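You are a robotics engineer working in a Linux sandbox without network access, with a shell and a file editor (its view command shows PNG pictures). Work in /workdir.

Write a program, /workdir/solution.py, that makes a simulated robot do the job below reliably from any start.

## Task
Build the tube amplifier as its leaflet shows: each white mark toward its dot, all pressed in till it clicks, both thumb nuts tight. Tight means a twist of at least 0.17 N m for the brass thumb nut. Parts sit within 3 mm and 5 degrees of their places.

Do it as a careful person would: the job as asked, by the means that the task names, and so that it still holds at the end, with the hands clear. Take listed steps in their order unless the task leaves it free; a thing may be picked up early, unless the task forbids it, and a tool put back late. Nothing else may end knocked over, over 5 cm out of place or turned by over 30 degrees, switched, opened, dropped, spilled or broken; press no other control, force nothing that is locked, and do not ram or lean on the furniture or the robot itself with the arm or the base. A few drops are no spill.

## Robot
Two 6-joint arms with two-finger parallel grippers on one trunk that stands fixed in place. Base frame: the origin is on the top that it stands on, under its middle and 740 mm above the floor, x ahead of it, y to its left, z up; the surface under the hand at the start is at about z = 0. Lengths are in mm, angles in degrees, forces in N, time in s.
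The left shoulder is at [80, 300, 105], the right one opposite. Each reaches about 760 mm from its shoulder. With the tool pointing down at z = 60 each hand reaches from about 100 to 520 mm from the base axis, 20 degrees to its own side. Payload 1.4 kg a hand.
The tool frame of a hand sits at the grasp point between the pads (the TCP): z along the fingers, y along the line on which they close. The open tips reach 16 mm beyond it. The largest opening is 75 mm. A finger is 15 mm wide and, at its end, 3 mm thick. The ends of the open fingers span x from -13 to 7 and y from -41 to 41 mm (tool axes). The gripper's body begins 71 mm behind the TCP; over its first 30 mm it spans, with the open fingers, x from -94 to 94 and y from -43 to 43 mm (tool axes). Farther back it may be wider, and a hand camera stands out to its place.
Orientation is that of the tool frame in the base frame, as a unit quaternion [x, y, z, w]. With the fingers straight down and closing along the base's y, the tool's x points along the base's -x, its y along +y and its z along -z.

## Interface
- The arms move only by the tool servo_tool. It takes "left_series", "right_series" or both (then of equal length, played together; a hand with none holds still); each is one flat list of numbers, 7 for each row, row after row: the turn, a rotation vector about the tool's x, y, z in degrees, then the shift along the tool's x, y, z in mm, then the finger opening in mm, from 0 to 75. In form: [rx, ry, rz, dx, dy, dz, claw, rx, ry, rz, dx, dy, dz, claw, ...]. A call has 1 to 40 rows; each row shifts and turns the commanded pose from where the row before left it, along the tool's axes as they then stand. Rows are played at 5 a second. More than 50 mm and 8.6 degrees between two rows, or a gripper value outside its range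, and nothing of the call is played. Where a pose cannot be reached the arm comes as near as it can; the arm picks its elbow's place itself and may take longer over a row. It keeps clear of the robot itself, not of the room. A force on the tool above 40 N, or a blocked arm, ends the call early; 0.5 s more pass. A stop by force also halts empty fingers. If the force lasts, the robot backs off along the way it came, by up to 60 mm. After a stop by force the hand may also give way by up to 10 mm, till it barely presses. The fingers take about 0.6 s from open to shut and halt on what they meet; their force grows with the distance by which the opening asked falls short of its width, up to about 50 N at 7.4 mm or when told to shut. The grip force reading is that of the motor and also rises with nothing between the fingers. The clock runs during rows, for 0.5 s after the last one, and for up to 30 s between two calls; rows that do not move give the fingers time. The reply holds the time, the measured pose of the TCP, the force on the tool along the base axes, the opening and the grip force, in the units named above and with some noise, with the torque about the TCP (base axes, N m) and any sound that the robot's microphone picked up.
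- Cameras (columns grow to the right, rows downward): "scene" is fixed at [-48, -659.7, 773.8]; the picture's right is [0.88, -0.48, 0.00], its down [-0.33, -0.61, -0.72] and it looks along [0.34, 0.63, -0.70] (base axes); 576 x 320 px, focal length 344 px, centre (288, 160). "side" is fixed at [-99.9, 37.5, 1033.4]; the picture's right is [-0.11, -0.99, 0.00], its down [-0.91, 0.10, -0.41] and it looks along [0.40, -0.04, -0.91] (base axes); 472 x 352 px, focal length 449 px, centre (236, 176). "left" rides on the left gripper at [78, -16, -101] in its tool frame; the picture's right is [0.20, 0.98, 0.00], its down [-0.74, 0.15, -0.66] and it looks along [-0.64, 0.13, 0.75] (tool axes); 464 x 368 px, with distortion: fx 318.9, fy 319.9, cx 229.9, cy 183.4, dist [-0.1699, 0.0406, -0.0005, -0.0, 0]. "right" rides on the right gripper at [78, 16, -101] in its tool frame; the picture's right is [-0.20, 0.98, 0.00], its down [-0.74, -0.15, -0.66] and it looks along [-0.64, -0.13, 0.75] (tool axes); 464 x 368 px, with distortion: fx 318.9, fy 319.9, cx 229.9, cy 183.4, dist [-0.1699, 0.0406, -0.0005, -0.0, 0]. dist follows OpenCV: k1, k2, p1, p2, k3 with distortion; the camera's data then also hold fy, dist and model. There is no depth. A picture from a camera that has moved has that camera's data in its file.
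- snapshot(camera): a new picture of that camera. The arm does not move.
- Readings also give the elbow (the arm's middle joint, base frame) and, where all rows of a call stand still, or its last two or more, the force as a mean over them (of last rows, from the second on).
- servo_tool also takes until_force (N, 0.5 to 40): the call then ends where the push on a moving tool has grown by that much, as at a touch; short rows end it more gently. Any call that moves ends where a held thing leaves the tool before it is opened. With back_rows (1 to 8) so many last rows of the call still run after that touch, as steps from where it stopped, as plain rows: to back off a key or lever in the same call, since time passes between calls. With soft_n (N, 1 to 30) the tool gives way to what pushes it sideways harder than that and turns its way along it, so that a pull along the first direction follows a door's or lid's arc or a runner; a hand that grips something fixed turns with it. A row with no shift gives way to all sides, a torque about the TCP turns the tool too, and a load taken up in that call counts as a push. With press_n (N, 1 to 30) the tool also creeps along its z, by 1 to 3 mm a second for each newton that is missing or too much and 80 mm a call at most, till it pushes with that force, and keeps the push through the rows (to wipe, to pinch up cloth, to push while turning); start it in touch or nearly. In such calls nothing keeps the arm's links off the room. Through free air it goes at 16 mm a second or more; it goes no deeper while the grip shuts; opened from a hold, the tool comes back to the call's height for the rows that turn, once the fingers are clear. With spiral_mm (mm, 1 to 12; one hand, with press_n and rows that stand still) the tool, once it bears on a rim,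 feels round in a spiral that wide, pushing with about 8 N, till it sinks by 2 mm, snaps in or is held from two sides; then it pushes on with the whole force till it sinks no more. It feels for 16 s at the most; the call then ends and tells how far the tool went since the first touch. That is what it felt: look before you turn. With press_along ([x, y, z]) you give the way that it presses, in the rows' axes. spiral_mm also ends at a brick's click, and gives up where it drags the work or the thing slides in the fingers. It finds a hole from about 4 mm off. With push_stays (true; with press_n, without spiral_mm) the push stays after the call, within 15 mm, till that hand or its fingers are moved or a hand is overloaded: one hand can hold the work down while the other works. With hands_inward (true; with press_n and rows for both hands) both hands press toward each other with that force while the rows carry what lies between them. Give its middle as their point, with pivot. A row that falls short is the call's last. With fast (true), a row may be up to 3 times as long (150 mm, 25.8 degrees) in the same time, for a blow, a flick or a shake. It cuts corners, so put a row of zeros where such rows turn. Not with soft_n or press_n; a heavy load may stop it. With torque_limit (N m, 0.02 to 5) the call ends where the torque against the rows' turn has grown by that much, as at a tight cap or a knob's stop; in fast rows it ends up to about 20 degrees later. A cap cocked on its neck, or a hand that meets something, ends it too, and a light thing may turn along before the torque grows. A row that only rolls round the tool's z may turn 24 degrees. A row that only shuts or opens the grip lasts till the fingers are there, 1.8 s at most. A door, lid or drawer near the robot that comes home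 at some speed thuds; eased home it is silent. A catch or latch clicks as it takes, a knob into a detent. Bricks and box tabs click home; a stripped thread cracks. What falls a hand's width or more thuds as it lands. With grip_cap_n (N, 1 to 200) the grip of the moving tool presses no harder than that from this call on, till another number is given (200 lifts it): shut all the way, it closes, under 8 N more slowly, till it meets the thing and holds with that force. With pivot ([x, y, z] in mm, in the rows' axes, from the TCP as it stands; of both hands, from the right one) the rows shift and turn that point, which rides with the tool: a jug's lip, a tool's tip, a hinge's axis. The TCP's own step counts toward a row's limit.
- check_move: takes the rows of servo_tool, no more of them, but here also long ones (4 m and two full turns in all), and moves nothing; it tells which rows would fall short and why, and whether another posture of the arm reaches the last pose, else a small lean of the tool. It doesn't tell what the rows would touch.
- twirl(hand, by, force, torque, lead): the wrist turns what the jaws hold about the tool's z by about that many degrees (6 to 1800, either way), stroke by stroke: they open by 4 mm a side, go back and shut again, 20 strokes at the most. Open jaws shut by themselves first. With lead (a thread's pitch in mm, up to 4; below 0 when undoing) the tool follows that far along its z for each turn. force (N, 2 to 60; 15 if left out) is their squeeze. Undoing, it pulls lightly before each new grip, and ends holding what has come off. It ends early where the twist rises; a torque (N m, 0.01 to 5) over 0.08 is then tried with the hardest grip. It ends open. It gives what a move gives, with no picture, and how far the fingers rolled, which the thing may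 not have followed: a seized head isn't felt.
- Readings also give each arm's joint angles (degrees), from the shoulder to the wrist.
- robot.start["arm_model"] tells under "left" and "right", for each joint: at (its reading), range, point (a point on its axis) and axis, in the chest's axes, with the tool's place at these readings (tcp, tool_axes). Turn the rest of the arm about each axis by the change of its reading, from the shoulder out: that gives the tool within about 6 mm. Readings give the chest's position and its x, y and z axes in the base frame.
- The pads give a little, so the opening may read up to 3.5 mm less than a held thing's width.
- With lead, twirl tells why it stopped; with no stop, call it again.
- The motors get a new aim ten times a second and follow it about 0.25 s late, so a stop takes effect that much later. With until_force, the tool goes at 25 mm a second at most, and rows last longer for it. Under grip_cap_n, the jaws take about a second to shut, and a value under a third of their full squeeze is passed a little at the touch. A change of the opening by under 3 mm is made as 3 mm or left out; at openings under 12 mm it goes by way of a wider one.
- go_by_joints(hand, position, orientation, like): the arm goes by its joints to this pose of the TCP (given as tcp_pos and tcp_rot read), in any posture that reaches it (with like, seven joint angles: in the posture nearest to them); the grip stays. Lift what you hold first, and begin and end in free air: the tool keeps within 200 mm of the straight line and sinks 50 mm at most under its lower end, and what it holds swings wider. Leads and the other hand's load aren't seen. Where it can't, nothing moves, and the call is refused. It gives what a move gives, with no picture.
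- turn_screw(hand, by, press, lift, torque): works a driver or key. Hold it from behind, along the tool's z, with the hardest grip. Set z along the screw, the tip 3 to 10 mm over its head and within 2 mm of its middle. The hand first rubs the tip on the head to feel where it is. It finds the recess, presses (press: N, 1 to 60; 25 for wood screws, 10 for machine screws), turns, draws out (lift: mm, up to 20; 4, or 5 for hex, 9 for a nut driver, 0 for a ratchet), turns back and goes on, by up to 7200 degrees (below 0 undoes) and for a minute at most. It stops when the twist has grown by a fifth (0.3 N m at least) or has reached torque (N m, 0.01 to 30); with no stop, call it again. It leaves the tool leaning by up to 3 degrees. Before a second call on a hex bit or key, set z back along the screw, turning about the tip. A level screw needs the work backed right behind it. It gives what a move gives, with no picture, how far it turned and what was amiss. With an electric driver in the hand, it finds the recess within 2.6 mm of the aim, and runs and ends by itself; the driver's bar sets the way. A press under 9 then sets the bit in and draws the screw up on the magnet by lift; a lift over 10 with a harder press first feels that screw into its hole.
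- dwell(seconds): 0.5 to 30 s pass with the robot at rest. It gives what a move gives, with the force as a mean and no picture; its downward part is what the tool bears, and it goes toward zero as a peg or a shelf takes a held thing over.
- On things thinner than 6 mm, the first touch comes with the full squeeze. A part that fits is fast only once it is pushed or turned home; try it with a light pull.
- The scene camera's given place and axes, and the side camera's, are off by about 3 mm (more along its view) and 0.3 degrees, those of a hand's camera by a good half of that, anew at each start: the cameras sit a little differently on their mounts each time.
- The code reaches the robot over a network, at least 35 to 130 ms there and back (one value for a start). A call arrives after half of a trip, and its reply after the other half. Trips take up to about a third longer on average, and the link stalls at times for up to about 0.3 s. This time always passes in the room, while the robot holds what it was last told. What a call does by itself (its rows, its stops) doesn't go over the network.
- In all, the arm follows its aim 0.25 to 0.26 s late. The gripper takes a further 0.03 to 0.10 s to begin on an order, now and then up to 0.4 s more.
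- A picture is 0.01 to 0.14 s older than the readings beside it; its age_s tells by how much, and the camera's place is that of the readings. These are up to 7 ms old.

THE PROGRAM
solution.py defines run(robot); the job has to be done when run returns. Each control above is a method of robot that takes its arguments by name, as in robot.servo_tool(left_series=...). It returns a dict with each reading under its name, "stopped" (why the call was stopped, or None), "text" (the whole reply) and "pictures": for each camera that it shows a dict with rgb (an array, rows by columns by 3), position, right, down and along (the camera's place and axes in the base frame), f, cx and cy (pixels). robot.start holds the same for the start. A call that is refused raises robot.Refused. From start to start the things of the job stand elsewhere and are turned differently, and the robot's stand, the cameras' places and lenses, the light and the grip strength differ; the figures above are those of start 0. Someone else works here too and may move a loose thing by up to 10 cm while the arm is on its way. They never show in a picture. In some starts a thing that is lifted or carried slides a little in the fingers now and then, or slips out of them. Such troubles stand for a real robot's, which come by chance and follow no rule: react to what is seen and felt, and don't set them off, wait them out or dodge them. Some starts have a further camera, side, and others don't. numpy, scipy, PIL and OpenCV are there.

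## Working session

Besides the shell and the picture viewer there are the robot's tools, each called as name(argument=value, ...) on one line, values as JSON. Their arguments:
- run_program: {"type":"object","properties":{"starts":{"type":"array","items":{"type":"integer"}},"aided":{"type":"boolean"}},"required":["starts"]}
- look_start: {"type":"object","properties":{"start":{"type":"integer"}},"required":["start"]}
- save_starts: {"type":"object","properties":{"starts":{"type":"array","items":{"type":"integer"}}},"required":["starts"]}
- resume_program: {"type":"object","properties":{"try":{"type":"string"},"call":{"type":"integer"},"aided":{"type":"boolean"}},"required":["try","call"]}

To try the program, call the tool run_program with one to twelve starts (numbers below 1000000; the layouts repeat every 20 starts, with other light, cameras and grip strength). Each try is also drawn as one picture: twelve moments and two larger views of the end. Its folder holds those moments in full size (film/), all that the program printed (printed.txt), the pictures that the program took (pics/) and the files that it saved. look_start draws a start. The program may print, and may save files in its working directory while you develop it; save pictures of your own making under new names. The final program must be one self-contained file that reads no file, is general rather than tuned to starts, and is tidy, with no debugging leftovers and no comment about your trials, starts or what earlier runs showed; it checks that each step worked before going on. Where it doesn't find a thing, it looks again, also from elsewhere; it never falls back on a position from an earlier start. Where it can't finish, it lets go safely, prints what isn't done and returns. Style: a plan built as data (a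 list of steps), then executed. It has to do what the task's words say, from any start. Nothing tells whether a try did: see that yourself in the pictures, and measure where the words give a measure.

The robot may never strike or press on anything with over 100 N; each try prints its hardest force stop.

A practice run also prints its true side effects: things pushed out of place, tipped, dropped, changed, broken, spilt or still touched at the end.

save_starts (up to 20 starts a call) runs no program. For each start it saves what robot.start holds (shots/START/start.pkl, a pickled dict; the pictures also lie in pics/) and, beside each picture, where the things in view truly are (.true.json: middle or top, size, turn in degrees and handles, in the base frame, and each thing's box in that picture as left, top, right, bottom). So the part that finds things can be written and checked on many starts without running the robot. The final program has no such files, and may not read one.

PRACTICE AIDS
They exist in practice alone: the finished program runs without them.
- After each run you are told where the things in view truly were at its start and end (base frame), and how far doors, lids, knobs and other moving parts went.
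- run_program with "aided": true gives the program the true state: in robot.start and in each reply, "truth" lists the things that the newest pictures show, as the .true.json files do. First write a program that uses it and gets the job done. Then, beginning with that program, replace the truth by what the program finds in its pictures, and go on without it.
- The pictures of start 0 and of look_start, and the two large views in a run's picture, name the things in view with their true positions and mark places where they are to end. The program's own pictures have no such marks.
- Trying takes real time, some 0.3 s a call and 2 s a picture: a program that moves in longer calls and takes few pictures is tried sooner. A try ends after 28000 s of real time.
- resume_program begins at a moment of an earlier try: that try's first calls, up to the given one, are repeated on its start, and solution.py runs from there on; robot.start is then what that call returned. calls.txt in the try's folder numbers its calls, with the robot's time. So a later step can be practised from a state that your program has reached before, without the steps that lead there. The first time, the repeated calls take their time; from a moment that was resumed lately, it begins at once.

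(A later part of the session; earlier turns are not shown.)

```bash
cd /workdir; cat src/a_base.py src/b_arm.py src/z_run.py
```

```text
"""Builds the tube amplifier of the leaflet with two soft arms and their hand cameras.

The arms' readings are off by degrees, so each arm is first calibrated on the chassis, whose
shape is known. Every part is found by its outline, and steered into its place by a picture
that shows the part and the chassis together. Lengths are in mm, angles in degrees.
"""
import functools
import itertools
from dataclasses import dataclass, replace
from typing import Callable

import cv2
import numpy as np
from scipy.sparse.csgraph import dijkstra
from scipy.spatial.transform import Rotation

UP = np.array([0.0, 0.0, 1.0])
HANDS = ("left", "right")


class Trouble(Exception):
    """A step did not go as it should."""


class Stopped(Trouble):
    """A move ended early."""


# ---------------------------------------------------------------- geometry

def turn(vector):
    """The rotation matrix of a rotation vector."""
    return cv2.Rodrigues(np.radians(np.asarray(vector, float)))[0]


def angles(rotation):
    """The rotation vector of a rotation matrix."""
    skew = (rotation - rotation.T)[[2, 0, 1], [1, 2, 0]] / 2
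    sine, cosine = np.linalg.norm(skew), (np.trace(rotation) - 1) / 2
    if cosine < -0.9:
        return Rotation.from_matrix(rotation).as_rotvec(degrees=True)
    return np.degrees(skew * (np.arctan2(sine, cosine) / sine if sine > 1e-9 else 1.0))


def frame(place=(0, 0, 0), rotation=np.eye(3)):
    pose = np.eye(4)
    pose[:3, :3], pose[:3, 3] = rotation, place
    return pose


def upright(place, yaw=0.0):
    return frame(place, turn(UP * yaw))


def tool_pose(place, yaw, lean):
    """Fingers down, closing level, and leaning away from the camera's side by lean."""
    return frame(place, turn(UP * yaw) @ turn([0, -lean, 0]) @ np.diag([-1.0, 1.0, -1.0]))


def inverse(pose):
    return frame(-pose[:3, 3] @ pose[:3, :3], pose[:3, :3].T)


def carry(pose, points):
    return np.asarray(points, float) @ pose[:3, :3].T + pose[:3, 3]


def shifted(pose, shift):
    return frame(pose[:3, 3] + shift, pose[:3, :3])


def nudged(pose, step):
    """The pose shifted by step[:3] and turned about its own origin by step[3:]."""
    return frame(pose[:3, 3] + step[:3], turn(step[3:]) @ pose[:3, :3])


def gap(start, end):
    """The step that nudges start into end."""
    return np.r_[end[:3, 3] - start[:3, 3], angles(end[:3, :3] @ start[:3, :3].T)]


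def between(start, end, shift, swing):
    """Poses from start (left out) to end, at most shift and swing apart."""
    step = gap(start, end)
    count = int(max(np.linalg.norm(step[:3]) / shift, np.linalg.norm(step[3:]) / swing)) + 1
    return [nudged(start, step * (i + 1) / count) for i in range(count)]


def unit(vector):
    return vector / np.linalg.norm(vector)


def wrap(angle):
    return (angle + 180.0) % 360.0 - 180.0


def bearing(vector):
    return float(np.degrees(np.arctan2(vector[1], vector[0])))


def yaw_of(pose):
    """The heading of an upright thing or of a hand whose fingers close level."""
    return wrap(bearing(pose[:3, 1]) - 90.0)


def lean_of(pose):
    return float(np.degrees(np.arctan2(-pose[2, 0], -pose[2, 2])))


def tilt_of(pose):
    return float(np.degrees(np.arccos(np.clip(pose[2, 2], -1, 1))))


def minimise(misses, values, rounds=4, outlier=3.0):
    """Gauss-Newton on misses that are scaled to their deviations; large ones count less."""
    values = np.array(values, float)
    for done in range(rounds):
        miss = misses(values)
        slopes = np.array([misses(values + step) - miss for step in np.eye(len(values)) * 0.01]).T
        slopes *= 100.0
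        weights = outlier / np.maximum(np.abs(miss), outlier) if done else np.ones(len(miss))
        values -= np.linalg.lstsq(slopes * np.sqrt(weights)[:, None], miss * np.sqrt(weights))[0]
    return values


# ---------------------------------------------------------------- the arms

class Chain:
    """The kinematics of one arm, with a model of how its readings err."""

    # Joint offsets, sag of the three pitch joints, shift and turn of the base and of the camera.
    SPREAD = np.repeat([0.7, 3.0, 0.7, 3.0, 0.7, 1.8, 0.2], 3)
    # The joints' springs in N m per radian.
    STIFFNESS = np.array([85.0, 85.0, 85.0, 11.0, 11.0, 11.0])
    # Points in the left hand's tool frame, and how far they have to stay from its own upper arm.
    BUMPERS = np.array([(77, -20, -129, 80), (78, 0, -101, 80), (0, 0, 0, 80), (-40, 0, -65, 129)])

    def __init__(self, model, chest):
        self.used = [i for i, axis in enumerate(model["axis"]) if any(axis)]
        self.home = np.array(model["at"])[self.used]
        self.limits = np.array(model["range"])[self.used]
        self.points = carry(chest, np.array(model["point"])[self.used])
        axes = np.array(model["axis"])[self.used] @ chest[:3, :3].T
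        self.axes = axes / np.linalg.norm(axes, axis=1, keepdims=True)
        tool_axes = Rotation.from_matrix(np.array(model["tool_axes"]).T).as_matrix()
        self.tool = chest @ frame(model["tcp"], tool_axes)
        self.home_jacobian = self.forward(self.home)[1]
        self.side = np.sign(self.points[0, 1])
        self.errors = np.zeros(len(self.SPREAD))
        self.berth = 0.0

    def forward(self, joints):
        """The tool's pose, its Jacobian and the joints' places."""
        rotation, shift, points, axes = np.eye(3), np.zeros(3), [], []
        for point, axis, angle in zip(self.points, self.axes, joints - self.home):
            points.append(rotation @ point + shift)
            axes.append(rotation @ axis)
            rotation = rotation @ turn(axis * angle)
            shift = points[-1] - rotation @ point
        pose = frame(shift, rotation) @ self.tool
        axes, points = np.array(axes), np.array(points)
        return pose, np.vstack([np.radians(np.cross(axes, pose[:3, 3] - points)).T, axes.T]), points

    def solve(self, pose):
        """Joint angles for a pose, whatever their limits, or None."""
        joints = self.home
        for _ in range(30):
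            reached, jacobian, _ = self.forward(joints)
            miss = gap(reached, pose)
            if np.abs(miss).max() < 0.02:
                return self.home + wrap(joints - self.home)
            step = np.linalg.solve(jacobian.T @ jacobian + 1e-3 * np.eye(6), jacobian.T @ miss)
            joints = joints + step * min(1.0, 20.0 / np.abs(step).max())
        return None

    def margin(self, joints):
        return min((joints - self.limits[:, 0]).min(), (self.limits[:, 1] - joints).min())

    def offsets(self, jacobian, errors):
        offsets = errors[:6].copy()
        offsets[1:4] += errors[6:9] * (self.home_jacobian - jacobian)[2, 1:4] / np.radians(300.0)
        return offsets

    def footing(self, errors):
        """The base's displacement, given that the TCP is read about right at the start."""
        drift = self.home_jacobian[:3] @ errors[:6]
        return nudged(frame(self.tool[:3, 3]), errors[9:15]) @ frame(-self.tool[:3, 3] - drift)

    def correction(self, joints, errors=None):
        """The transform that takes a read pose to the true one."""
        errors = self.errors if errors is None else errors
        read, jacobian, _ = self.forward(joints)
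        true = self.forward(joints + self.offsets(jacobian, errors))[0]
        return self.footing(errors) @ true @ inverse(read)

    def mount(self, nominal, errors=None):
        """The camera's pose in the tool's frame."""
        return nudged(nominal, (self.errors if errors is None else errors)[15:])

    def joints_for(self, pose):
        """What the joints read when the tool truly is at this pose, or None."""
        joints = self.solve(inverse(self.footing(self.errors)) @ pose)
        if joints is None:
            return None
        return joints - self.offsets(self.forward(joints)[1], self.errors)

    def reaches(self, pose, margin=2.5):
        """Whether the joints allow the pose, as read and in truth, and the hand clears its arm."""
        joints, true = self.joints_for(pose), self.solve(pose)
        if joints is None or true is None:
            return False
        if self.margin(joints) < margin or self.margin(true) < margin - 1.5:
            return False
        read, _, (_, shoulder, elbow, *_) = self.forward(joints)
        upper_arm = np.vstack([np.linspace(shoulder - 100 * UP, shoulder, 4),
                               np.linspace(shoulder, elbow, 10)])
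        hand = carry(read, self.BUMPERS[:, :3] * [1, self.side, 1])
        room = np.linalg.norm(upper_arm[:, None] - hand, axis=2) - self.BUMPERS[:, 3]
        return room.min() > self.berth

    def wound(self, joints, lever, force):
        """How far a force, at a lever from the TCP, winds the joints' springs."""
        jacobian = self.forward(joints + self.errors[:6])[1]
        torque = np.degrees(jacobian[:3]).T @ force + jacobian[3:].T @ np.cross(lever, force)
        return np.degrees(torque / 1000 / self.STIFFNESS)

    def loaded(self, aim, lever, force):
        """The aim that makes the hand, resting at aim, push with just this force."""
        joints = self.solve(aim)
        if joints is None:
            raise Trouble("a pose is out of reach")
        wound = self.forward(joints + self.wound(joints, lever, force))[0]
        return wound @ inverse(self.forward(joints)[0]) @ aim


class Link:
    """The robot, its newest reply and what it has heard."""

    def __init__(self, robot):
        self.robot, self.reply, self.sounds = robot, robot.start, []

    def call(self, control, **arguments):
        reply = getattr(self.robot, control)(**arguments)
        self.sounds += [line for line in reply["text"].splitlines() if line.startswith("heard")]
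        return reply

    def play(self, aims, rest=0, **options):
        """Sends the commanded poses of one or both arms as rows, which count in tenths."""
        count = max(map(len, aims.values())) + rest
        for first in range(0, count, 40):
            series = {}
            for arm, poses in aims.items():
                rows = []
                for index in range(first, min(first + 40, count)):
                    step = inverse(arm.aim) @ poses[index] if index < len(poses) else np.eye(4)
                    row = np.round([*angles(step[:3, :3]), *step[:3, 3], arm.claw], 1)
                    arm.aim = arm.aim @ frame(row[3:6], turn(row[:3]))
                    rows += row.tolist()
                series[arm.name + "_series"] = rows
            try:
                self.reply = self.call("servo_tool", **series, **options)
                short = [line for line in self.reply["text"].splitlines() if "out of reach" in line]
                stopped = self.reply["stopped"] or " ".join(short)
            except self.robot.Refused as refusal:
                stopped = str(refusal)
            if stopped:
                for arm in aims:
                    arm.aim = arm.reading
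                    if "robot's body" in stopped:
                        arm.chain.berth = min(16.0, arm.chain.berth + 8.0)
                raise Stopped(stopped)

    def heard(self, sound):
        return any(sound in line for line in self.sounds)


class Arm:
    """Moves one hand through true poses."""

    OPEN = 75.0

    def __init__(self, link, name):
        self.link, self.name, start = link, name, link.robot.start
        chest = frame(start["chest position"], np.array(start["chest axes"]).T)
        self.chain = Chain(start["arm_model"][name], chest)
        self.base, self.side = self.chain.points[0], self.chain.side
        self.rest = np.array([260.0, self.base[1], 210.0])
        self.aim = self.reading
        self.claw = self.OPEN
        # The camera's given place is off by a shift that stays the same in the base frame.
        camera = picture_pose(start["pictures"][name])
        self.lens = frame((78, -16 * self.side, -101), (inverse(self.reading) @ camera)[:3, :3])
        self.misplaced = (camera - self.reading @ self.lens)[:3, 3]
        # The part in the hand, its pose there as last seen, and as it was taken.
        self.part = self.hold = self.taken = None
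        # Where along the tool's y the camera sees the fingers meet.
        self.middle = 0.0

    def read(self, quantity):
        return np.array(self.link.reply["%s_%s" % (self.name, quantity)], float)

    @property
    def reading(self):
        return frame(self.read("tcp_pos"), Rotation.from_quat(self.read("tcp_rot")).as_matrix())

    @property
    def joints(self):
        return self.read("joint angles")[self.chain.used]

    @property
    def pose(self):
        return self.chain.correction(self.joints) @ self.reading

    @property
    def opening(self):
        return float(self.read("opening"))

    @property
    def parked(self):
        return np.linalg.norm(self.pose[:3, 3] - self.rest) < 30

    @property
    def lag(self):
        """How far the hand is from where it is told to be."""
        return float(np.linalg.norm(gap(self.reading, self.aim)[:3]))

    def as_read(self, pose):
        joints = self.chain.joints_for(pose)
        if joints is None:
            raise Trouble("a pose is out of the %s arm's reach" % self.name)
        return inverse(self.chain.correction(joints)) @ pose

    def play(self, aims, rest=0, **options):
        self.link.play({self: aims}, rest, **options)

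    def move(self, *poses, step=20.0, swing=6.0, rest=0):
        """Goes through true poses in straight lines."""
        aims = [self.aim]
        for pose in poses:
            aims += between(aims[-1], self.as_read(pose), step, swing)
        self.play(aims[1:], rest)

    def nudge(self, change, step=20.0, rest=0):
        """Shifts and turns the commanded pose."""
        change = np.r_[change, np.zeros(6 - len(change))]
        self.play(between(self.aim, nudged(self.aim, change), step, 6.0), rest)

    def settle(self, pose, within=0.8, tries=5):
        """Works against the joints' friction till the hand is at the pose."""
        for _ in range(tries):
            miss = gap(self.pose, pose)
            there = np.linalg.norm(miss[:3]) < within and np.linalg.norm(miss[3:]) < 0.8
            if there or self.lag > 18:
                break
            self.nudge(miss * [0.8, 0.8, 0.6, 0.6, 0.6, 0.6])

    def gives(self):
        """Whether what the hand holds follows a light pull upward."""
        low = self.pose[2, 3]
        self.nudge(UP * (9 + max(0.0, self.reading[2, 3] - self.aim[2, 3])), step=4)
        say('  pulled', round(self.pose[2, 3] - low, 1), self.read('contact_force'))
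        return self.pose[2, 3] - low > 2.5

    def fingers(self, opening, rest=2, **options):
        self.claw = float(np.clip(opening, 0.0, self.OPEN))
        self.play([], rest, **options)

    def look(self):
        """A picture of the hand's camera, placed by the calibrated readings."""
        view = View(self.link.call("snapshot", camera=self.name)["pictures"][self.name])
        view.hand, view.joints, view.opening = self.name, self.joints, self.opening
        view.reading = shifted(view.pose, -self.misplaced) @ inverse(self.lens)
        self.place(view)
        return view

    def place(self, view, errors=None):
        view.mount = self.chain.mount(self.lens, errors)
        view.pose = self.chain.correction(view.joints, errors) @ view.reading @ view.mount


# ---------------------------------------------------------------- the plan

@dataclass(frozen=True)
class Step:
    name: str
    action: Callable
    slot: Slot = None

    def take(self, builder):
        self.action(builder, *([self.slot] if self.slot else []))


def fitting(action, *slot, **more):
    slot = Slot(*slot, **more)
    return Step("fit the %s" % slot, action, slot)


# Getting ready, the leaflet's steps in their order, and clearing the hands.
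PLAN = [
    Step("calibrate the arms", Builder.calibrate),
    Step("find the parts", Builder.survey),
    *(fitting(Builder.fit, TRANSFORMER, SOCKETS[i], SOCKET_Z, 14.4) for i in (0, 3)),
    *(fitting(Builder.fit, CAPACITOR, SOCKETS[i], SOCKET_Z, 14.4) for i in (2, 1)),
    fitting(Builder.fit, POWER_TUBE, SOCKETS[4], SOCKET_Z, 14.4),
    fitting(Builder.fit, RECTIFIER, SOCKETS[5], SOCKET_Z, 14.4),
    fitting(Builder.fit, POWER_TUBE, SOCKETS[6], SOCKET_Z, 14.4),
    *(fitting(Builder.fit, SMALL_TUBE, COLLARS[i], 0.0, 12.1, over=5) for i in (2, 0, 1)),
    *(fitting(Builder.fit, SHIELD, collar, FLANGE_Z, 12.1, over=36, clicks=False)
      for collar in COLLARS),
    *(fitting(Builder.fit, KNOB, SHAFTS[i], 1.0, 14.3) for i in (1, 0)),
    fitting(Builder.fit_bar, BAR, (0, 0), POST_Z, STUD_Z - POST_Z, clicks=False),
    *(fitting(Builder.fit_nut, NUT, POSTS[i], POST_Z + BAR.height, 7.0, clicks=False)
      for i in (1, 0)),
    Step("take the hands clear", Builder.withdraw),
]
ATTEMPTS = 8


def attempt(builder, step, troubled=False):
    """Takes a step, and again after trouble or a fit that broke down. Tells whether it worked."""
    for _ in range(ATTEMPTS):
        try:
            if troubled:
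                builder.recover()
            if troubled and step.slot:
                builder.look_again()
            save_state(builder, step.name)
            step.take(builder)
            return True
        except (Trouble, np.linalg.LinAlgError) as trouble:
            print("%s: %s" % (step.name, trouble))
            say('TROUBLE', step.name, trouble); on_trouble(builder)
            troubled = True
    return False


def run(robot):
    builder = Builder(robot, [step.slot for step in PLAN if step.slot])
    steps = list(PLAN)
    steps = steps[resumed(builder):]  # dev
    while steps and attempt(builder, steps[0]):
        steps.pop(0)
    if steps and attempt(builder, steps[-1], troubled=True):
        steps.pop()
    for step in steps:
        print("not done:", step.name)
```

```bash
cd /workdir; cat src/c_view.py src/e_parts.py
```

```text
# ---------------------------------------------------------------- pictures and outlines

def picture_pose(picture):
    axes = np.array([picture["right"], picture["down"], picture["along"]]).T
    return frame(picture["position"], Rotation.from_matrix(axes).as_matrix())


# A finger's corners in the tool's frame: x, distance outward from its pad, z.
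FINGER = np.array([(7, 0, 16), (7, 3, 16), (-3, 0, 16), (-3, 3, 16), (7, 0, -20), (7, 10, -20),
                   (-38, 0, -20), (-38, 10, -20), (7, 17, -40), (-58, 17, -40), (-58, 0, -40),
                   (7, 0, -68), (7, 29, -68), (-92, 0, -68), (-92, 36, -62)], float)
RAIL_Z = -68.0


class View:
    """One picture with its camera."""

    def __init__(self, picture):
        self.rgb = np.asarray(picture["rgb"])
        self.image = cv2.GaussianBlur(self.rgb.astype(np.float32), (0, 0), 0.8)
        self.focal = np.array([picture["f"], picture.get("fy", picture["f"])])
        self.centre = np.array([picture["cx"], picture["cy"]])
        self.dist = np.array(picture.get("dist", np.zeros(5)), float)
        self.pose = picture_pose(picture)
        self.hand = self.joints = self.opening = self.reading = self.mount = None
        self.memory = {}

    @property
    def eye(self):
        return self.pose[:3, 3]

    @property
    def tool(self):
        return self.pose @ inverse(self.mount)

    def bend(self, flat):
        k1, k2, p1, p2, k3 = self.dist
        x, y = flat[..., 0], flat[..., 1]
        r2 = x * x + y * y
        skew = np.stack([2 * p1 * x * y + p2 * (r2 + 2 * x * x),
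                         p1 * (r2 + 2 * y * y) + 2 * p2 * x * y], -1)
        return (1 + r2 * (k1 + r2 * (k2 + r2 * k3)))[..., None], skew

    def pixels(self, points, pose=None):
        pose = self.pose if pose is None else pose
        local = (np.asarray(points, float) - pose[:3, 3]) @ pose[:3, :3]
        flat = np.clip(local[..., :2] / np.maximum(local[..., 2:], 1.0), -1.6, 1.6)
        scale, skew = self.bend(flat)
        return (flat * scale + skew) * self.focal + self.centre

    def rays(self, pixels):
        """Lines of sight in the camera's frame."""
        flat = bent = (np.asarray(pixels, float) - self.centre) / self.focal
        for _ in range(10):
            scale, skew = self.bend(flat)
            flat = (bent - skew) / scale
        return np.concatenate([flat, np.ones_like(flat[..., :1])], -1)

    def at_height(self, pixels, height):
        rays = self.rays(pixels) @ self.pose[:3, :3].T
        return self.eye + rays * (height - self.eye[2]) / np.minimum(rays[..., 2:], -1e-3)

    def finger_mask(self):
        """Which pixels show something else than the hand itself."""
        mask = np.ones(self.rgb.shape[:2], np.uint8)
        solids = [np.array([(x, y, z) for x in (-94, 7) for y in np.linspace(-75, 75, 13)
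                            for z in (RAIL_Z, -110)])]
        for side in (-1, 1):
            corners = (FINGER + [0, self.opening / 2, 0]) * [1, side, 1]
            solids += [corners[:8], corners[4:11], corners[[4, 6, 8, 9, 10, 11, 12, 13, 14]]]
        for solid in solids:
            hull = cv2.convexHull(np.round(self.pixels(solid, self.mount)).astype(np.int32))
            cv2.fillConvexPoly(mask, hull, 0)
        mask[[0, -1]] = mask[:, [0, -1]] = 0
        return cv2.erode(mask, np.ones((7, 7), np.uint8)) > 0

    def shows(self, pixels):
        return lookup(self.kept(View.finger_mask), pixels)

    def kept(self, function, *arguments):
        """What a function makes of this view, worked out only once."""
        key = (function, *arguments)
        if key not in self.memory:
            self.memory[key] = function(self, *arguments)
        return self.memory[key]

    def colours(self, pixels):
        flat = np.asarray(pixels, np.float32).reshape(-1, pixels.shape[-2], 2)
        colours = cv2.remap(self.image, flat, None, cv2.INTER_CUBIC,
                            borderMode=cv2.BORDER_REPLICATE)
        return colours.reshape(*pixels.shape[:-1], 3)

    def edges(self, points, tangents, reach, pose=None):
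        """The nearest strong edge across each outline point: its pixel, normal and strength."""
        start = self.pixels(points, pose)
        along = self.pixels(points + 0.2 * tangents, pose) - start
        along /= np.linalg.norm(along, axis=1, keepdims=True) + 1e-9
        normal = along[:, ::-1] * [1, -1]
        steps = np.arange(-reach - 1.25, reach + 1.3, 0.25)
        line = start[:, None] + normal[:, None] * steps[:, None]
        profile = sum(self.colours(line + k * along[:, None]) for k in (-1.5, 0, 1.5)) / 3
        slope = np.linalg.norm(profile[:, 8:] - profile[:, :-8], axis=2)
        steps = steps[4:-4]
        peak = (slope[:, 1:-1] >= slope[:, :-2]) & (slope[:, 1:-1] >= slope[:, 2:])
        merit = peak * slope[:, 1:-1] / (1 + (steps[1:-1] / (0.7 * reach)) ** 2)
        best = merit.argmax(1)
        rows = np.arange(len(best))
        level = profile[rows, best + 5].mean(1)
        strength = peak[rows, best] * slope[rows, best + 1] / (12 + 0.12 * level)
        return start + normal * steps[best + 1, None], normal, strength


def lookup(table, pixels):
    """A table's entries at pixels; those outside get its border's."""
    x = np.clip(np.rint(pixels[..., 0]), 0, table.shape[1] - 1).astype(int)
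    y = np.clip(np.rint(pixels[..., 1]), 0, table.shape[0] - 1).astype(int)
    return table[y, x]


def arc(centre, radius, middle=0.0, half=180.0, spacing=3.0):
    """Points and tangents of a level arc."""
    count = max(4, int(np.radians(2 * half) * radius / spacing))
    turns = np.radians(middle + half * (2 * (np.arange(count) + 0.5) / count - 1))
    x, y, zero = np.cos(turns), np.sin(turns), np.zeros(count)
    return np.c_[centre[0] + radius * x, centre[1] + radius * y, centre[2] + zero, -y, x, zero]


def stroke(start, end, spacing=3.0):
    """Points and tangents of a straight line."""
    start, end = np.array(start, float), np.array(end, float)
    length = np.linalg.norm(end - start)
    count = max(1, int(length / spacing))
    points = start + (end - start) * ((np.arange(count) + 0.5) / count)[:, None]
    return np.c_[points, np.tile((end - start) / length, (count, 1))]


def flanks(eye, centre, radius, low, high, spacing=3.0):
    """The two sides of an upright cylinder as the eye sees them."""
    toward = eye[:2] - centre[:2]
    half = np.degrees(np.arccos(min(1.0, radius / np.linalg.norm(toward))))
    sides = [np.r_[centre[:2], 0] + turn(UP * (bearing(toward) + s * half))[:, 0] * radius
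             for s in (-1, 1)]
    return np.vstack([stroke(side + UP * low, side + UP * high, spacing) for side in sides])


def near_rim(eye, centre, radius, half=80.0, spacing=3.0):
    return arc(centre, radius, bearing(eye[:2] - centre[:2]), half, spacing)


def far_rim(eye, centre, radius, half=85.0, spacing=3.0):
    return arc(centre, radius, bearing(eye[:2] - centre[:2]) + 180, half, spacing)


def hidden(eye, points, pillars):
    """Which points lie behind upright cylinders (x, y, radius, low, high)."""
    covered = np.zeros(points.shape[:-1], bool)
    sight = points - eye
    square = (sight[..., :2] ** 2).sum(-1) + 1e-9
    for x, y, radius, low, high in pillars:
        nearest = sight[..., :2] @ ([x, y] - eye[:2]) / square
        spread = nearest ** 2 - (np.sum(([x, y] - eye[:2]) ** 2) - radius ** 2) / square
        half = np.sqrt(np.maximum(spread, 0))
        enter, leave = np.maximum(nearest - half, 0), np.minimum(nearest + half, 1)
        first, last = eye[2] + sight[..., 2] * enter, eye[2] + sight[..., 2] * leave
        covered |= ((leave > enter) & (np.minimum(first, last) < high)
                    & (np.maximum(first, last) > low))
    return covered


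@dataclass
class Fit:
    pose: np.ndarray
    support: float = 0.0
    count: int = 0
    weight: np.ndarray = None


def fit_outline(view, pose, outline, spread, reaches, pillars=(), spots=None, prior=None):
    """Moves a thing from pose till its outline lies on the picture's edges.

    outline(eye) gives points and tangents in the thing's frame. spread tells how far the thing
    may lie from the prior pose: six deviations, or a whitening matrix. spots pairs points of
    the thing with the pixels that may show them.
    """
    prior = pose if prior is None else prior
    whiten = np.diag(1 / np.asarray(spread, float)) if np.ndim(spread) == 1 else spread
    marks, blobs = spots if spots and len(spots[1]) else (np.zeros((0, 3)), np.zeros((1, 2)))
    fit = Fit(pose)
    for reach in reaches:
        shape = outline(carry(inverse(fit.pose), view.eye))
        points = carry(fit.pose, shape[:, :3])
        seen = view.shows(view.pixels(points)) & ~hidden(view.eye, points, pillars)
        if seen.sum() < 8:
            return Fit(pose)
        found, normal, strength = view.edges(points[seen], shape[seen, 3:] @ fit.pose[:3, :3].T,
                                             reach)
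        trust = np.clip(strength - 0.3, 0, 1)
        apart = np.linalg.norm(view.pixels(carry(fit.pose, marks))[:, None] - blobs, axis=2)
        close = apart.min(1) < 1.5 * reach
        model = np.vstack([shape[seen, :3], marks[close], marks[close]])
        found = np.vstack([found] + [blobs[apart.argmin(1)[close]]] * 2)
        normal = np.vstack([normal, np.repeat(np.eye(2), close.sum(), 0)])
        trust = np.r_[trust, np.full(2 * close.sum(), 10.0)]

        def misses(moved):
            return ((view.pixels(carry(moved, model)) - found) * normal).sum(1)

        steps = np.eye(6) * 0.01
        slopes = np.array([misses(nudged(fit.pose, step)) for step in steps]).T
        slopes = (slopes - misses(fit.pose)[:, None]) / 0.01
        for _ in range(5):
            miss = misses(fit.pose)
            weights = trust / (1 + (miss / (0.25 * reach)) ** 2) / (0.4 + 0.2 * reach) ** 2
            fit.weight = slopes.T @ (slopes * weights[:, None])
            pull = slopes.T @ (weights * miss) + whiten.T @ whiten @ gap(prior, fit.pose)
            fit.pose = nudged(fit.pose, -np.linalg.solve(fit.weight + whiten.T @ whiten, pull))
        on_edge = (np.abs(misses(fit.pose)) < 1.0) & (trust > 0.2)
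        fit.count = int(on_edge.sum())
        fit.support = float(on_edge.mean())
    return fit


def white_dots(view):
    """The pixels of small white spots on a reddish ground."""
    light = view.image.min(2)
    ground = cv2.morphologyEx(light, cv2.MORPH_OPEN,
                              cv2.getStructuringElement(cv2.MORPH_ELLIPSE, (25, 25)))
    ground = np.minimum(ground, cv2.medianBlur(light.astype(np.uint8), 31))
    peak = cv2.dilate(light, np.ones((5, 5), np.uint8))
    bright = (light > (peak + ground) / 2) & (peak > 1.5 * ground + 20)
    dots = []
    for x, y, w, h, area in cv2.connectedComponentsWithStats(bright.astype(np.uint8))[2][1:]:
        window = np.s_[y - 3:y + h + 3, x - 3:x + w + 3]
        if (not 8 <= area <= 450 or area < 0.58 * w * h or max(w, h) > 2.4 * min(w, h)
                or min(x, y) < 3 or light[window].shape != (h + 6, w + 6)):
            continue
        patch = view.image[window]
        ring = np.r_[patch[0], patch[-1], patch[:, 0], patch[:, -1]]
        around, top = np.median(ring, 0), light[window].max()
        if (around[0] < 1.1 * around[1]
                or np.percentile(ring.min(1), 92) > 0.7 * around.min() + 0.3 * top):
            continue
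        mass = np.clip((light[window] - around.min()) / (top - around.min()) * 2.5 - 0.75, 0, 1)
        rows, columns = np.mgrid[window]
        dots.append([(mass * columns).sum() / mass.sum(), (mass * rows).sum() / mass.sum()])
    return np.array(dots).reshape(-1, 2)


# ---------------------------------------------------------------- the parts

@dataclass(frozen=True, eq=False)
class Kind:
    """A part's shape, from the middle of its body's bottom, turned as it sits on the chassis."""
    name: str
    radius: float
    height: float
    width: float                    # the grip's opening when it is held
    grip: float                     # the height at which it is held
    stands: float = MAT_Z           # the height at which it is laid out
    spigot: float = 0.0             # how far it goes on below its body
    sunk: float = 0.0               # up to what height it is hidden unless it is held
    square: bool = False
    length: float = 0.0             # of a flat bar, how far it runs along y to either side
    holes: tuple = ()               # y, radius
    walls: tuple = ()               # radius, low, high
    rims: tuple = ()                # radius, height: edges that show on the near side
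    rings: tuple = ()               # radius, height: edges that show all round
    stripe: tuple = ()              # the white mark on its wall: x, low, high
    pointer: tuple = ()             # the white mark on its top: from x, to x, half width
    paints: tuple = ()              # colour, radius, height
    hue: str = "grey"               # the colour of its middle, from any side
    pins: tuple = ()                # the radius of their circle, low, high
    vent: float = 0.0               # the radius of a hole in its top
    any_way: bool = False           # whether it may be seen from below, too

    @property
    def marked(self):
        return bool(self.stripe or self.pointer)

    def lifted(self):
        """The same kind with nothing of it hidden."""
        return replace(self, sunk=0.0)

    def plain(self):
        """The same kind in any colour, as glare or shade may make it."""
        return replace(self, paints=())

    def fallen(self):
        """The same kind lying about, with its mark anywhere."""
        return replace(self.lifted, stripe=(), pointer=(), any_way=True,
                       paints=tuple(paint for paint in self.paints if paint[2] < self.height - 3))

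    @property
    def racked(self):
        return bool(self.spigot or self.sunk)

    @property
    def girth(self):
        """How high its axis is when it lies on its side."""
        return self.width / 2 if self.square else self.radius

    @property
    def depth(self):
        """How deep it stands in its rack."""
        return RACK_Z - self.stands + self.spigot if self.racked else 0.0

    @property
    def levels(self):
        """The heights at which it may come to stand."""
        grounds = (0.0, MAT_Z, RACK_Z, DECK_Z, DECK_Z + SOCKET_Z)
        return sorted({self.stands, *(ground + self.spigot for ground in grounds)})

    def resting(self, tilt):
        """How high its middle is when it lies at a tilt."""
        tilt = np.radians(tilt)
        return self.girth * np.sin(tilt) + (self.height / 2 - 3) * abs(np.cos(tilt))

    def body(self, eye, spacing=3.0):
        axis = np.zeros(2)
        shapes = [flanks(eye, axis, *wall, 1.3 * spacing) for wall in self.walls]
        shapes += [near_rim(eye, UP * z, radius, 180 if z < 1 and eye[2] < -radius else 75, spacing)
                   for radius, z in self.rims]
        shapes += [arc(UP * z, radius, spacing=spacing) if eye[2] > z or not self.any_way
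                   else near_rim(eye, UP * z, radius, 75, spacing)
                   for radius, z in self.rings if eye[2] > z or radius > 0.6 * self.radius]
        if self.square:
            shapes.append(box_edges(eye, self.width / 2 + 0.2, self.height, 1.3 * spacing))
        if self.length:
            corners = [(x * self.radius, y * self.length, self.height)
                       for x, y in ((1, 1), (-1, 1), (-1, -1), (1, -1), (1, 1))]
            shapes += [stroke(start, end, spacing * (2.5 if start[0] == end[0] else 1))
                       for start, end in zip(corners, corners[1:])]
            shapes += [arc((0, y, self.height), radius, spacing=spacing * radius / 6)
                       for y, radius in self.holes]
        shape = np.vstack(shapes)
        return shape[shape[:, 2] >= self.sunk]

    def pin_edges(self, eye):
        """What the eye can see of its pins."""
        radius, low, high = self.pins
        feet = near_rim(eye, np.zeros(3), radius, 90, radius / 2.5)[:, :3]
        shape = np.vstack([stroke(foot + UP * low, foot + UP * high, 1.6) for foot in feet])
        return shape[~hidden(eye, shape[:, :3], [(0, 0, self.girth, high + 1, self.height)])]

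    def outline(self, eye):
        shapes = [self.body(eye)]
        if self.stripe and eye[0] < 2 * self.stripe[0] - 0.4 * abs(eye[1]):
            x, low, high = self.stripe
            shapes += [stroke((x, y, low + 1.5), (x, y, high - 1.5)) for y in (-2.2, 2.2)]
            shapes += [stroke((x, -1, z), (x, 1, z), 1.0) for z in (low, high)]
        if self.pointer:
            (start, end, half), z = self.pointer, self.height + 0.3
            shapes += [stroke((start + 1, y, z), (end - 1, y, z), 2.0) for y in (-half, half)]
            shapes += [stroke((x, -0.5, z), (x, 0.5, z)) for x in (start, end)]
        return np.vstack(shapes)

    def hull(self):
        """Points on its surface."""
        rings = [arc(UP * z, self.radius, spacing=8)[:, :3]
                 for z in np.linspace(0, self.height, int(self.height / 12) + 2)]
        return np.vstack(rings + [-UP * self.spigot])


def box_edges(eye, half, height, spacing, rounding=5.0):
    """The silhouette of a square box with rounded edges."""
    core = np.array([half, half, height / 2]) - rounding
    shapes = []
    for first, second, along in (np.roll(np.eye(3), shift, 0) for shift in range(3)):
        for one, other in itertools.product((first, -first), (second, -second)):
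            middle = UP * height / 2 + (one + other) * core
            facing = (eye - middle) @ one - rounding, (eye - middle) @ other - rounding
            if facing[0] * facing[1] < 0:
                middle += rounding * unit(abs(facing[1]) * one + abs(facing[0]) * other)
                shapes.append(stroke(middle - along * core, middle + along * core, spacing))
    return np.vstack(shapes)


IN_RACK = dict(stands=RACK_Z, spigot=13.5, pins=(8.7, -10, -1.5))
TRANSFORMER = Kind("transformer", 29.0, 58.7, 45.8, 37.0, **IN_RACK, square=True,
                   stripe=(-23.3, 5.4, 54.8), pointer=(-19.5, -4.0, 2.1),
                   paints=(("green", 21, 35), ("green", 12, 57)), hue="green")
CAPACITOR = Kind("capacitor", 17.5, 62.6, 33.8, 39.0, **IN_RACK, walls=((17.35, 5, 56),),
                 rims=((16.4, 0.95),), rings=((13.2, 62.1),), stripe=(-18.25, 1.8, 60.7),
                 pointer=(-17.9, -4.2, 2.1),
                 paints=(("blue", 17, 20), ("blue", 17, 45), ("grey", 8, 62)), hue="blue")
POWER_TUBE = Kind("power tube", 16.3, 80.0, 28.8, 52.0, **IN_RACK,
                  walls=((15.9, 3, 17), (14.9, 30, 62)),
                  rims=((15.9, 0.5), (12.25, 29.3), (12.25, 64.3), (11.1, 76.9)),
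                  stripe=(-16.4, 1.1, 22.4), paints=(("red", 16, 8), ("red", 16, 17)))
RECTIFIER = Kind("rectifier tube", 16.3, 92.0, 28.8, 54.0, **IN_RACK,
                 walls=((15.9, 3, 17), (14.9, 30, 73)),
                 rims=((15.9, 0.5), (12.25, 29.3), (12.25, 76.3), (11.1, 88.9)),
                 stripe=(-16.4, 1.1, 22.4), paints=(("dark", 16, 8), ("dark", 16, 17)))
SMALL_TUBE = Kind("small tube", 10.5, 56.0, 19.3, 36.0, sunk=19.0, walls=((10.55, 9, 45),),
                  rims=((9.55, 6.8), (8.7, 11.5), (8.75, 45.6), (7.35, 53.8)),
                  rings=((7.35, 53.8),), paints=(("slate", 3, 34),), pins=(6.0, 0.5, 5.5))
SHIELD = Kind("shield", 13.9, 53.2, 26.9, 33.0, walls=((13.75, 4, 48),), rims=((14.05, 0.3),),
              rings=((12.07, 53.2), (6.73, 53.2)), paints=(("grey", 9.5, 53), ("dark", 2, 53)),
              vent=6.73)
KNOB = Kind("knob", 15.0, 22.1, 25.1, 16.0, walls=((13.0, 8, 18),), rims=((15.0, 0),),
            rings=((11.9, 22.1),), pointer=(0.0, 13.6, 1.35), paints=(("black", 13, 10),))
NUT = Kind("thumb nut", 12.7, 15.2, 24.0, 13.5, rims=((12.65, 6.1),),
           rings=((12.0, 15.2), (3.0, 15.2)), paints=(("brass", 8, 15.2),))
BAR = Kind("guard bar", 20.0, 5.0, 39.8, 2.5, stands=21.0, length=142.25,
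           holes=((0, 8.8), (32.5, 8.8), (-32.5, 8.8), (65, 8.8), (-65, 8.8),
                  (125, 3.8), (-125, 3.8)))
# How many the kit has of each, the most distinct first.
KIT = {BAR: 1, TRANSFORMER: 2, CAPACITOR: 2, POWER_TUBE: 2, RECTIFIER: 1, NUT: 2, KNOB: 2,
       SHIELD: 3, SMALL_TUBE: 3}
KINDS = tuple(KIT)


@dataclass(eq=False)
class Part:
    kind: Kind
    pose: np.ndarray
    merit: float = 0.0
    turned: bool = False            # whether its mark has been seen
    fitted: bool = False

    @property
    def place(self):
        return self.pose[:3, 3]

    @property
    def middle(self):
        return carry(self.pose, UP * self.kind.height / 2)

    @property
    def lying(self):
        return tilt_of(self.pose) > 20

    @property
    def heading(self):
        """Where its top points when it is lying."""
        return bearing(self.pose[:3, 2])

    @property
    def model(self):
        """The kind whose outline it shows."""
        return self.kind.fallen if self.lying else self.kind

    @property
    def reversed(self):
        """The same lying part, end for end."""
        pose = toppled(self.kind, self.middle, self.heading + 180, 180 - tilt_of(self.pose))
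        return Part(self.kind, pose)

    @property
    def top(self):
        return self.middle[2] + (self.kind.resting(tilt_of(self.pose)) if self.lying
                                 else self.kind.height / 2)

    @property
    def overhang(self):
        """How far it rises above the fingers that hold it."""
        return self.top - carry(self.pose, UP * self.kind.grip)[2]

    @property
    def pillar(self):
        return (*self.middle[:2], self.kind.radius, 2 * self.middle[2] - self.top, self.top)

    @property
    def block(self):
        kind = self.kind
        if not self.lying:
            return block(self.pose, self.top, kind.radius, (0, kind.length))
        half = (kind.height + kind.spigot) / 2
        middle = upright(carry(self.pose, UP * (kind.height - half)), self.heading)
        return block(middle, self.top, 5.0, (half - 5, kind.girth - 5))

    def resembles(self, other):
        return np.hypot(np.linalg.norm(self.middle - other.middle) / 9,
                        np.linalg.norm(self.pose[:3, 2] - other.pose[:3, 2]) / 0.4) < 1


def toppled(kind, middle, heading, tilt=90.0):
    """The pose of a part whose top has fallen toward a heading."""
    return frame(middle, turn(UP * heading) @ turn([0, tilt, 0])) @ frame(-UP * kind.height / 2)
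```

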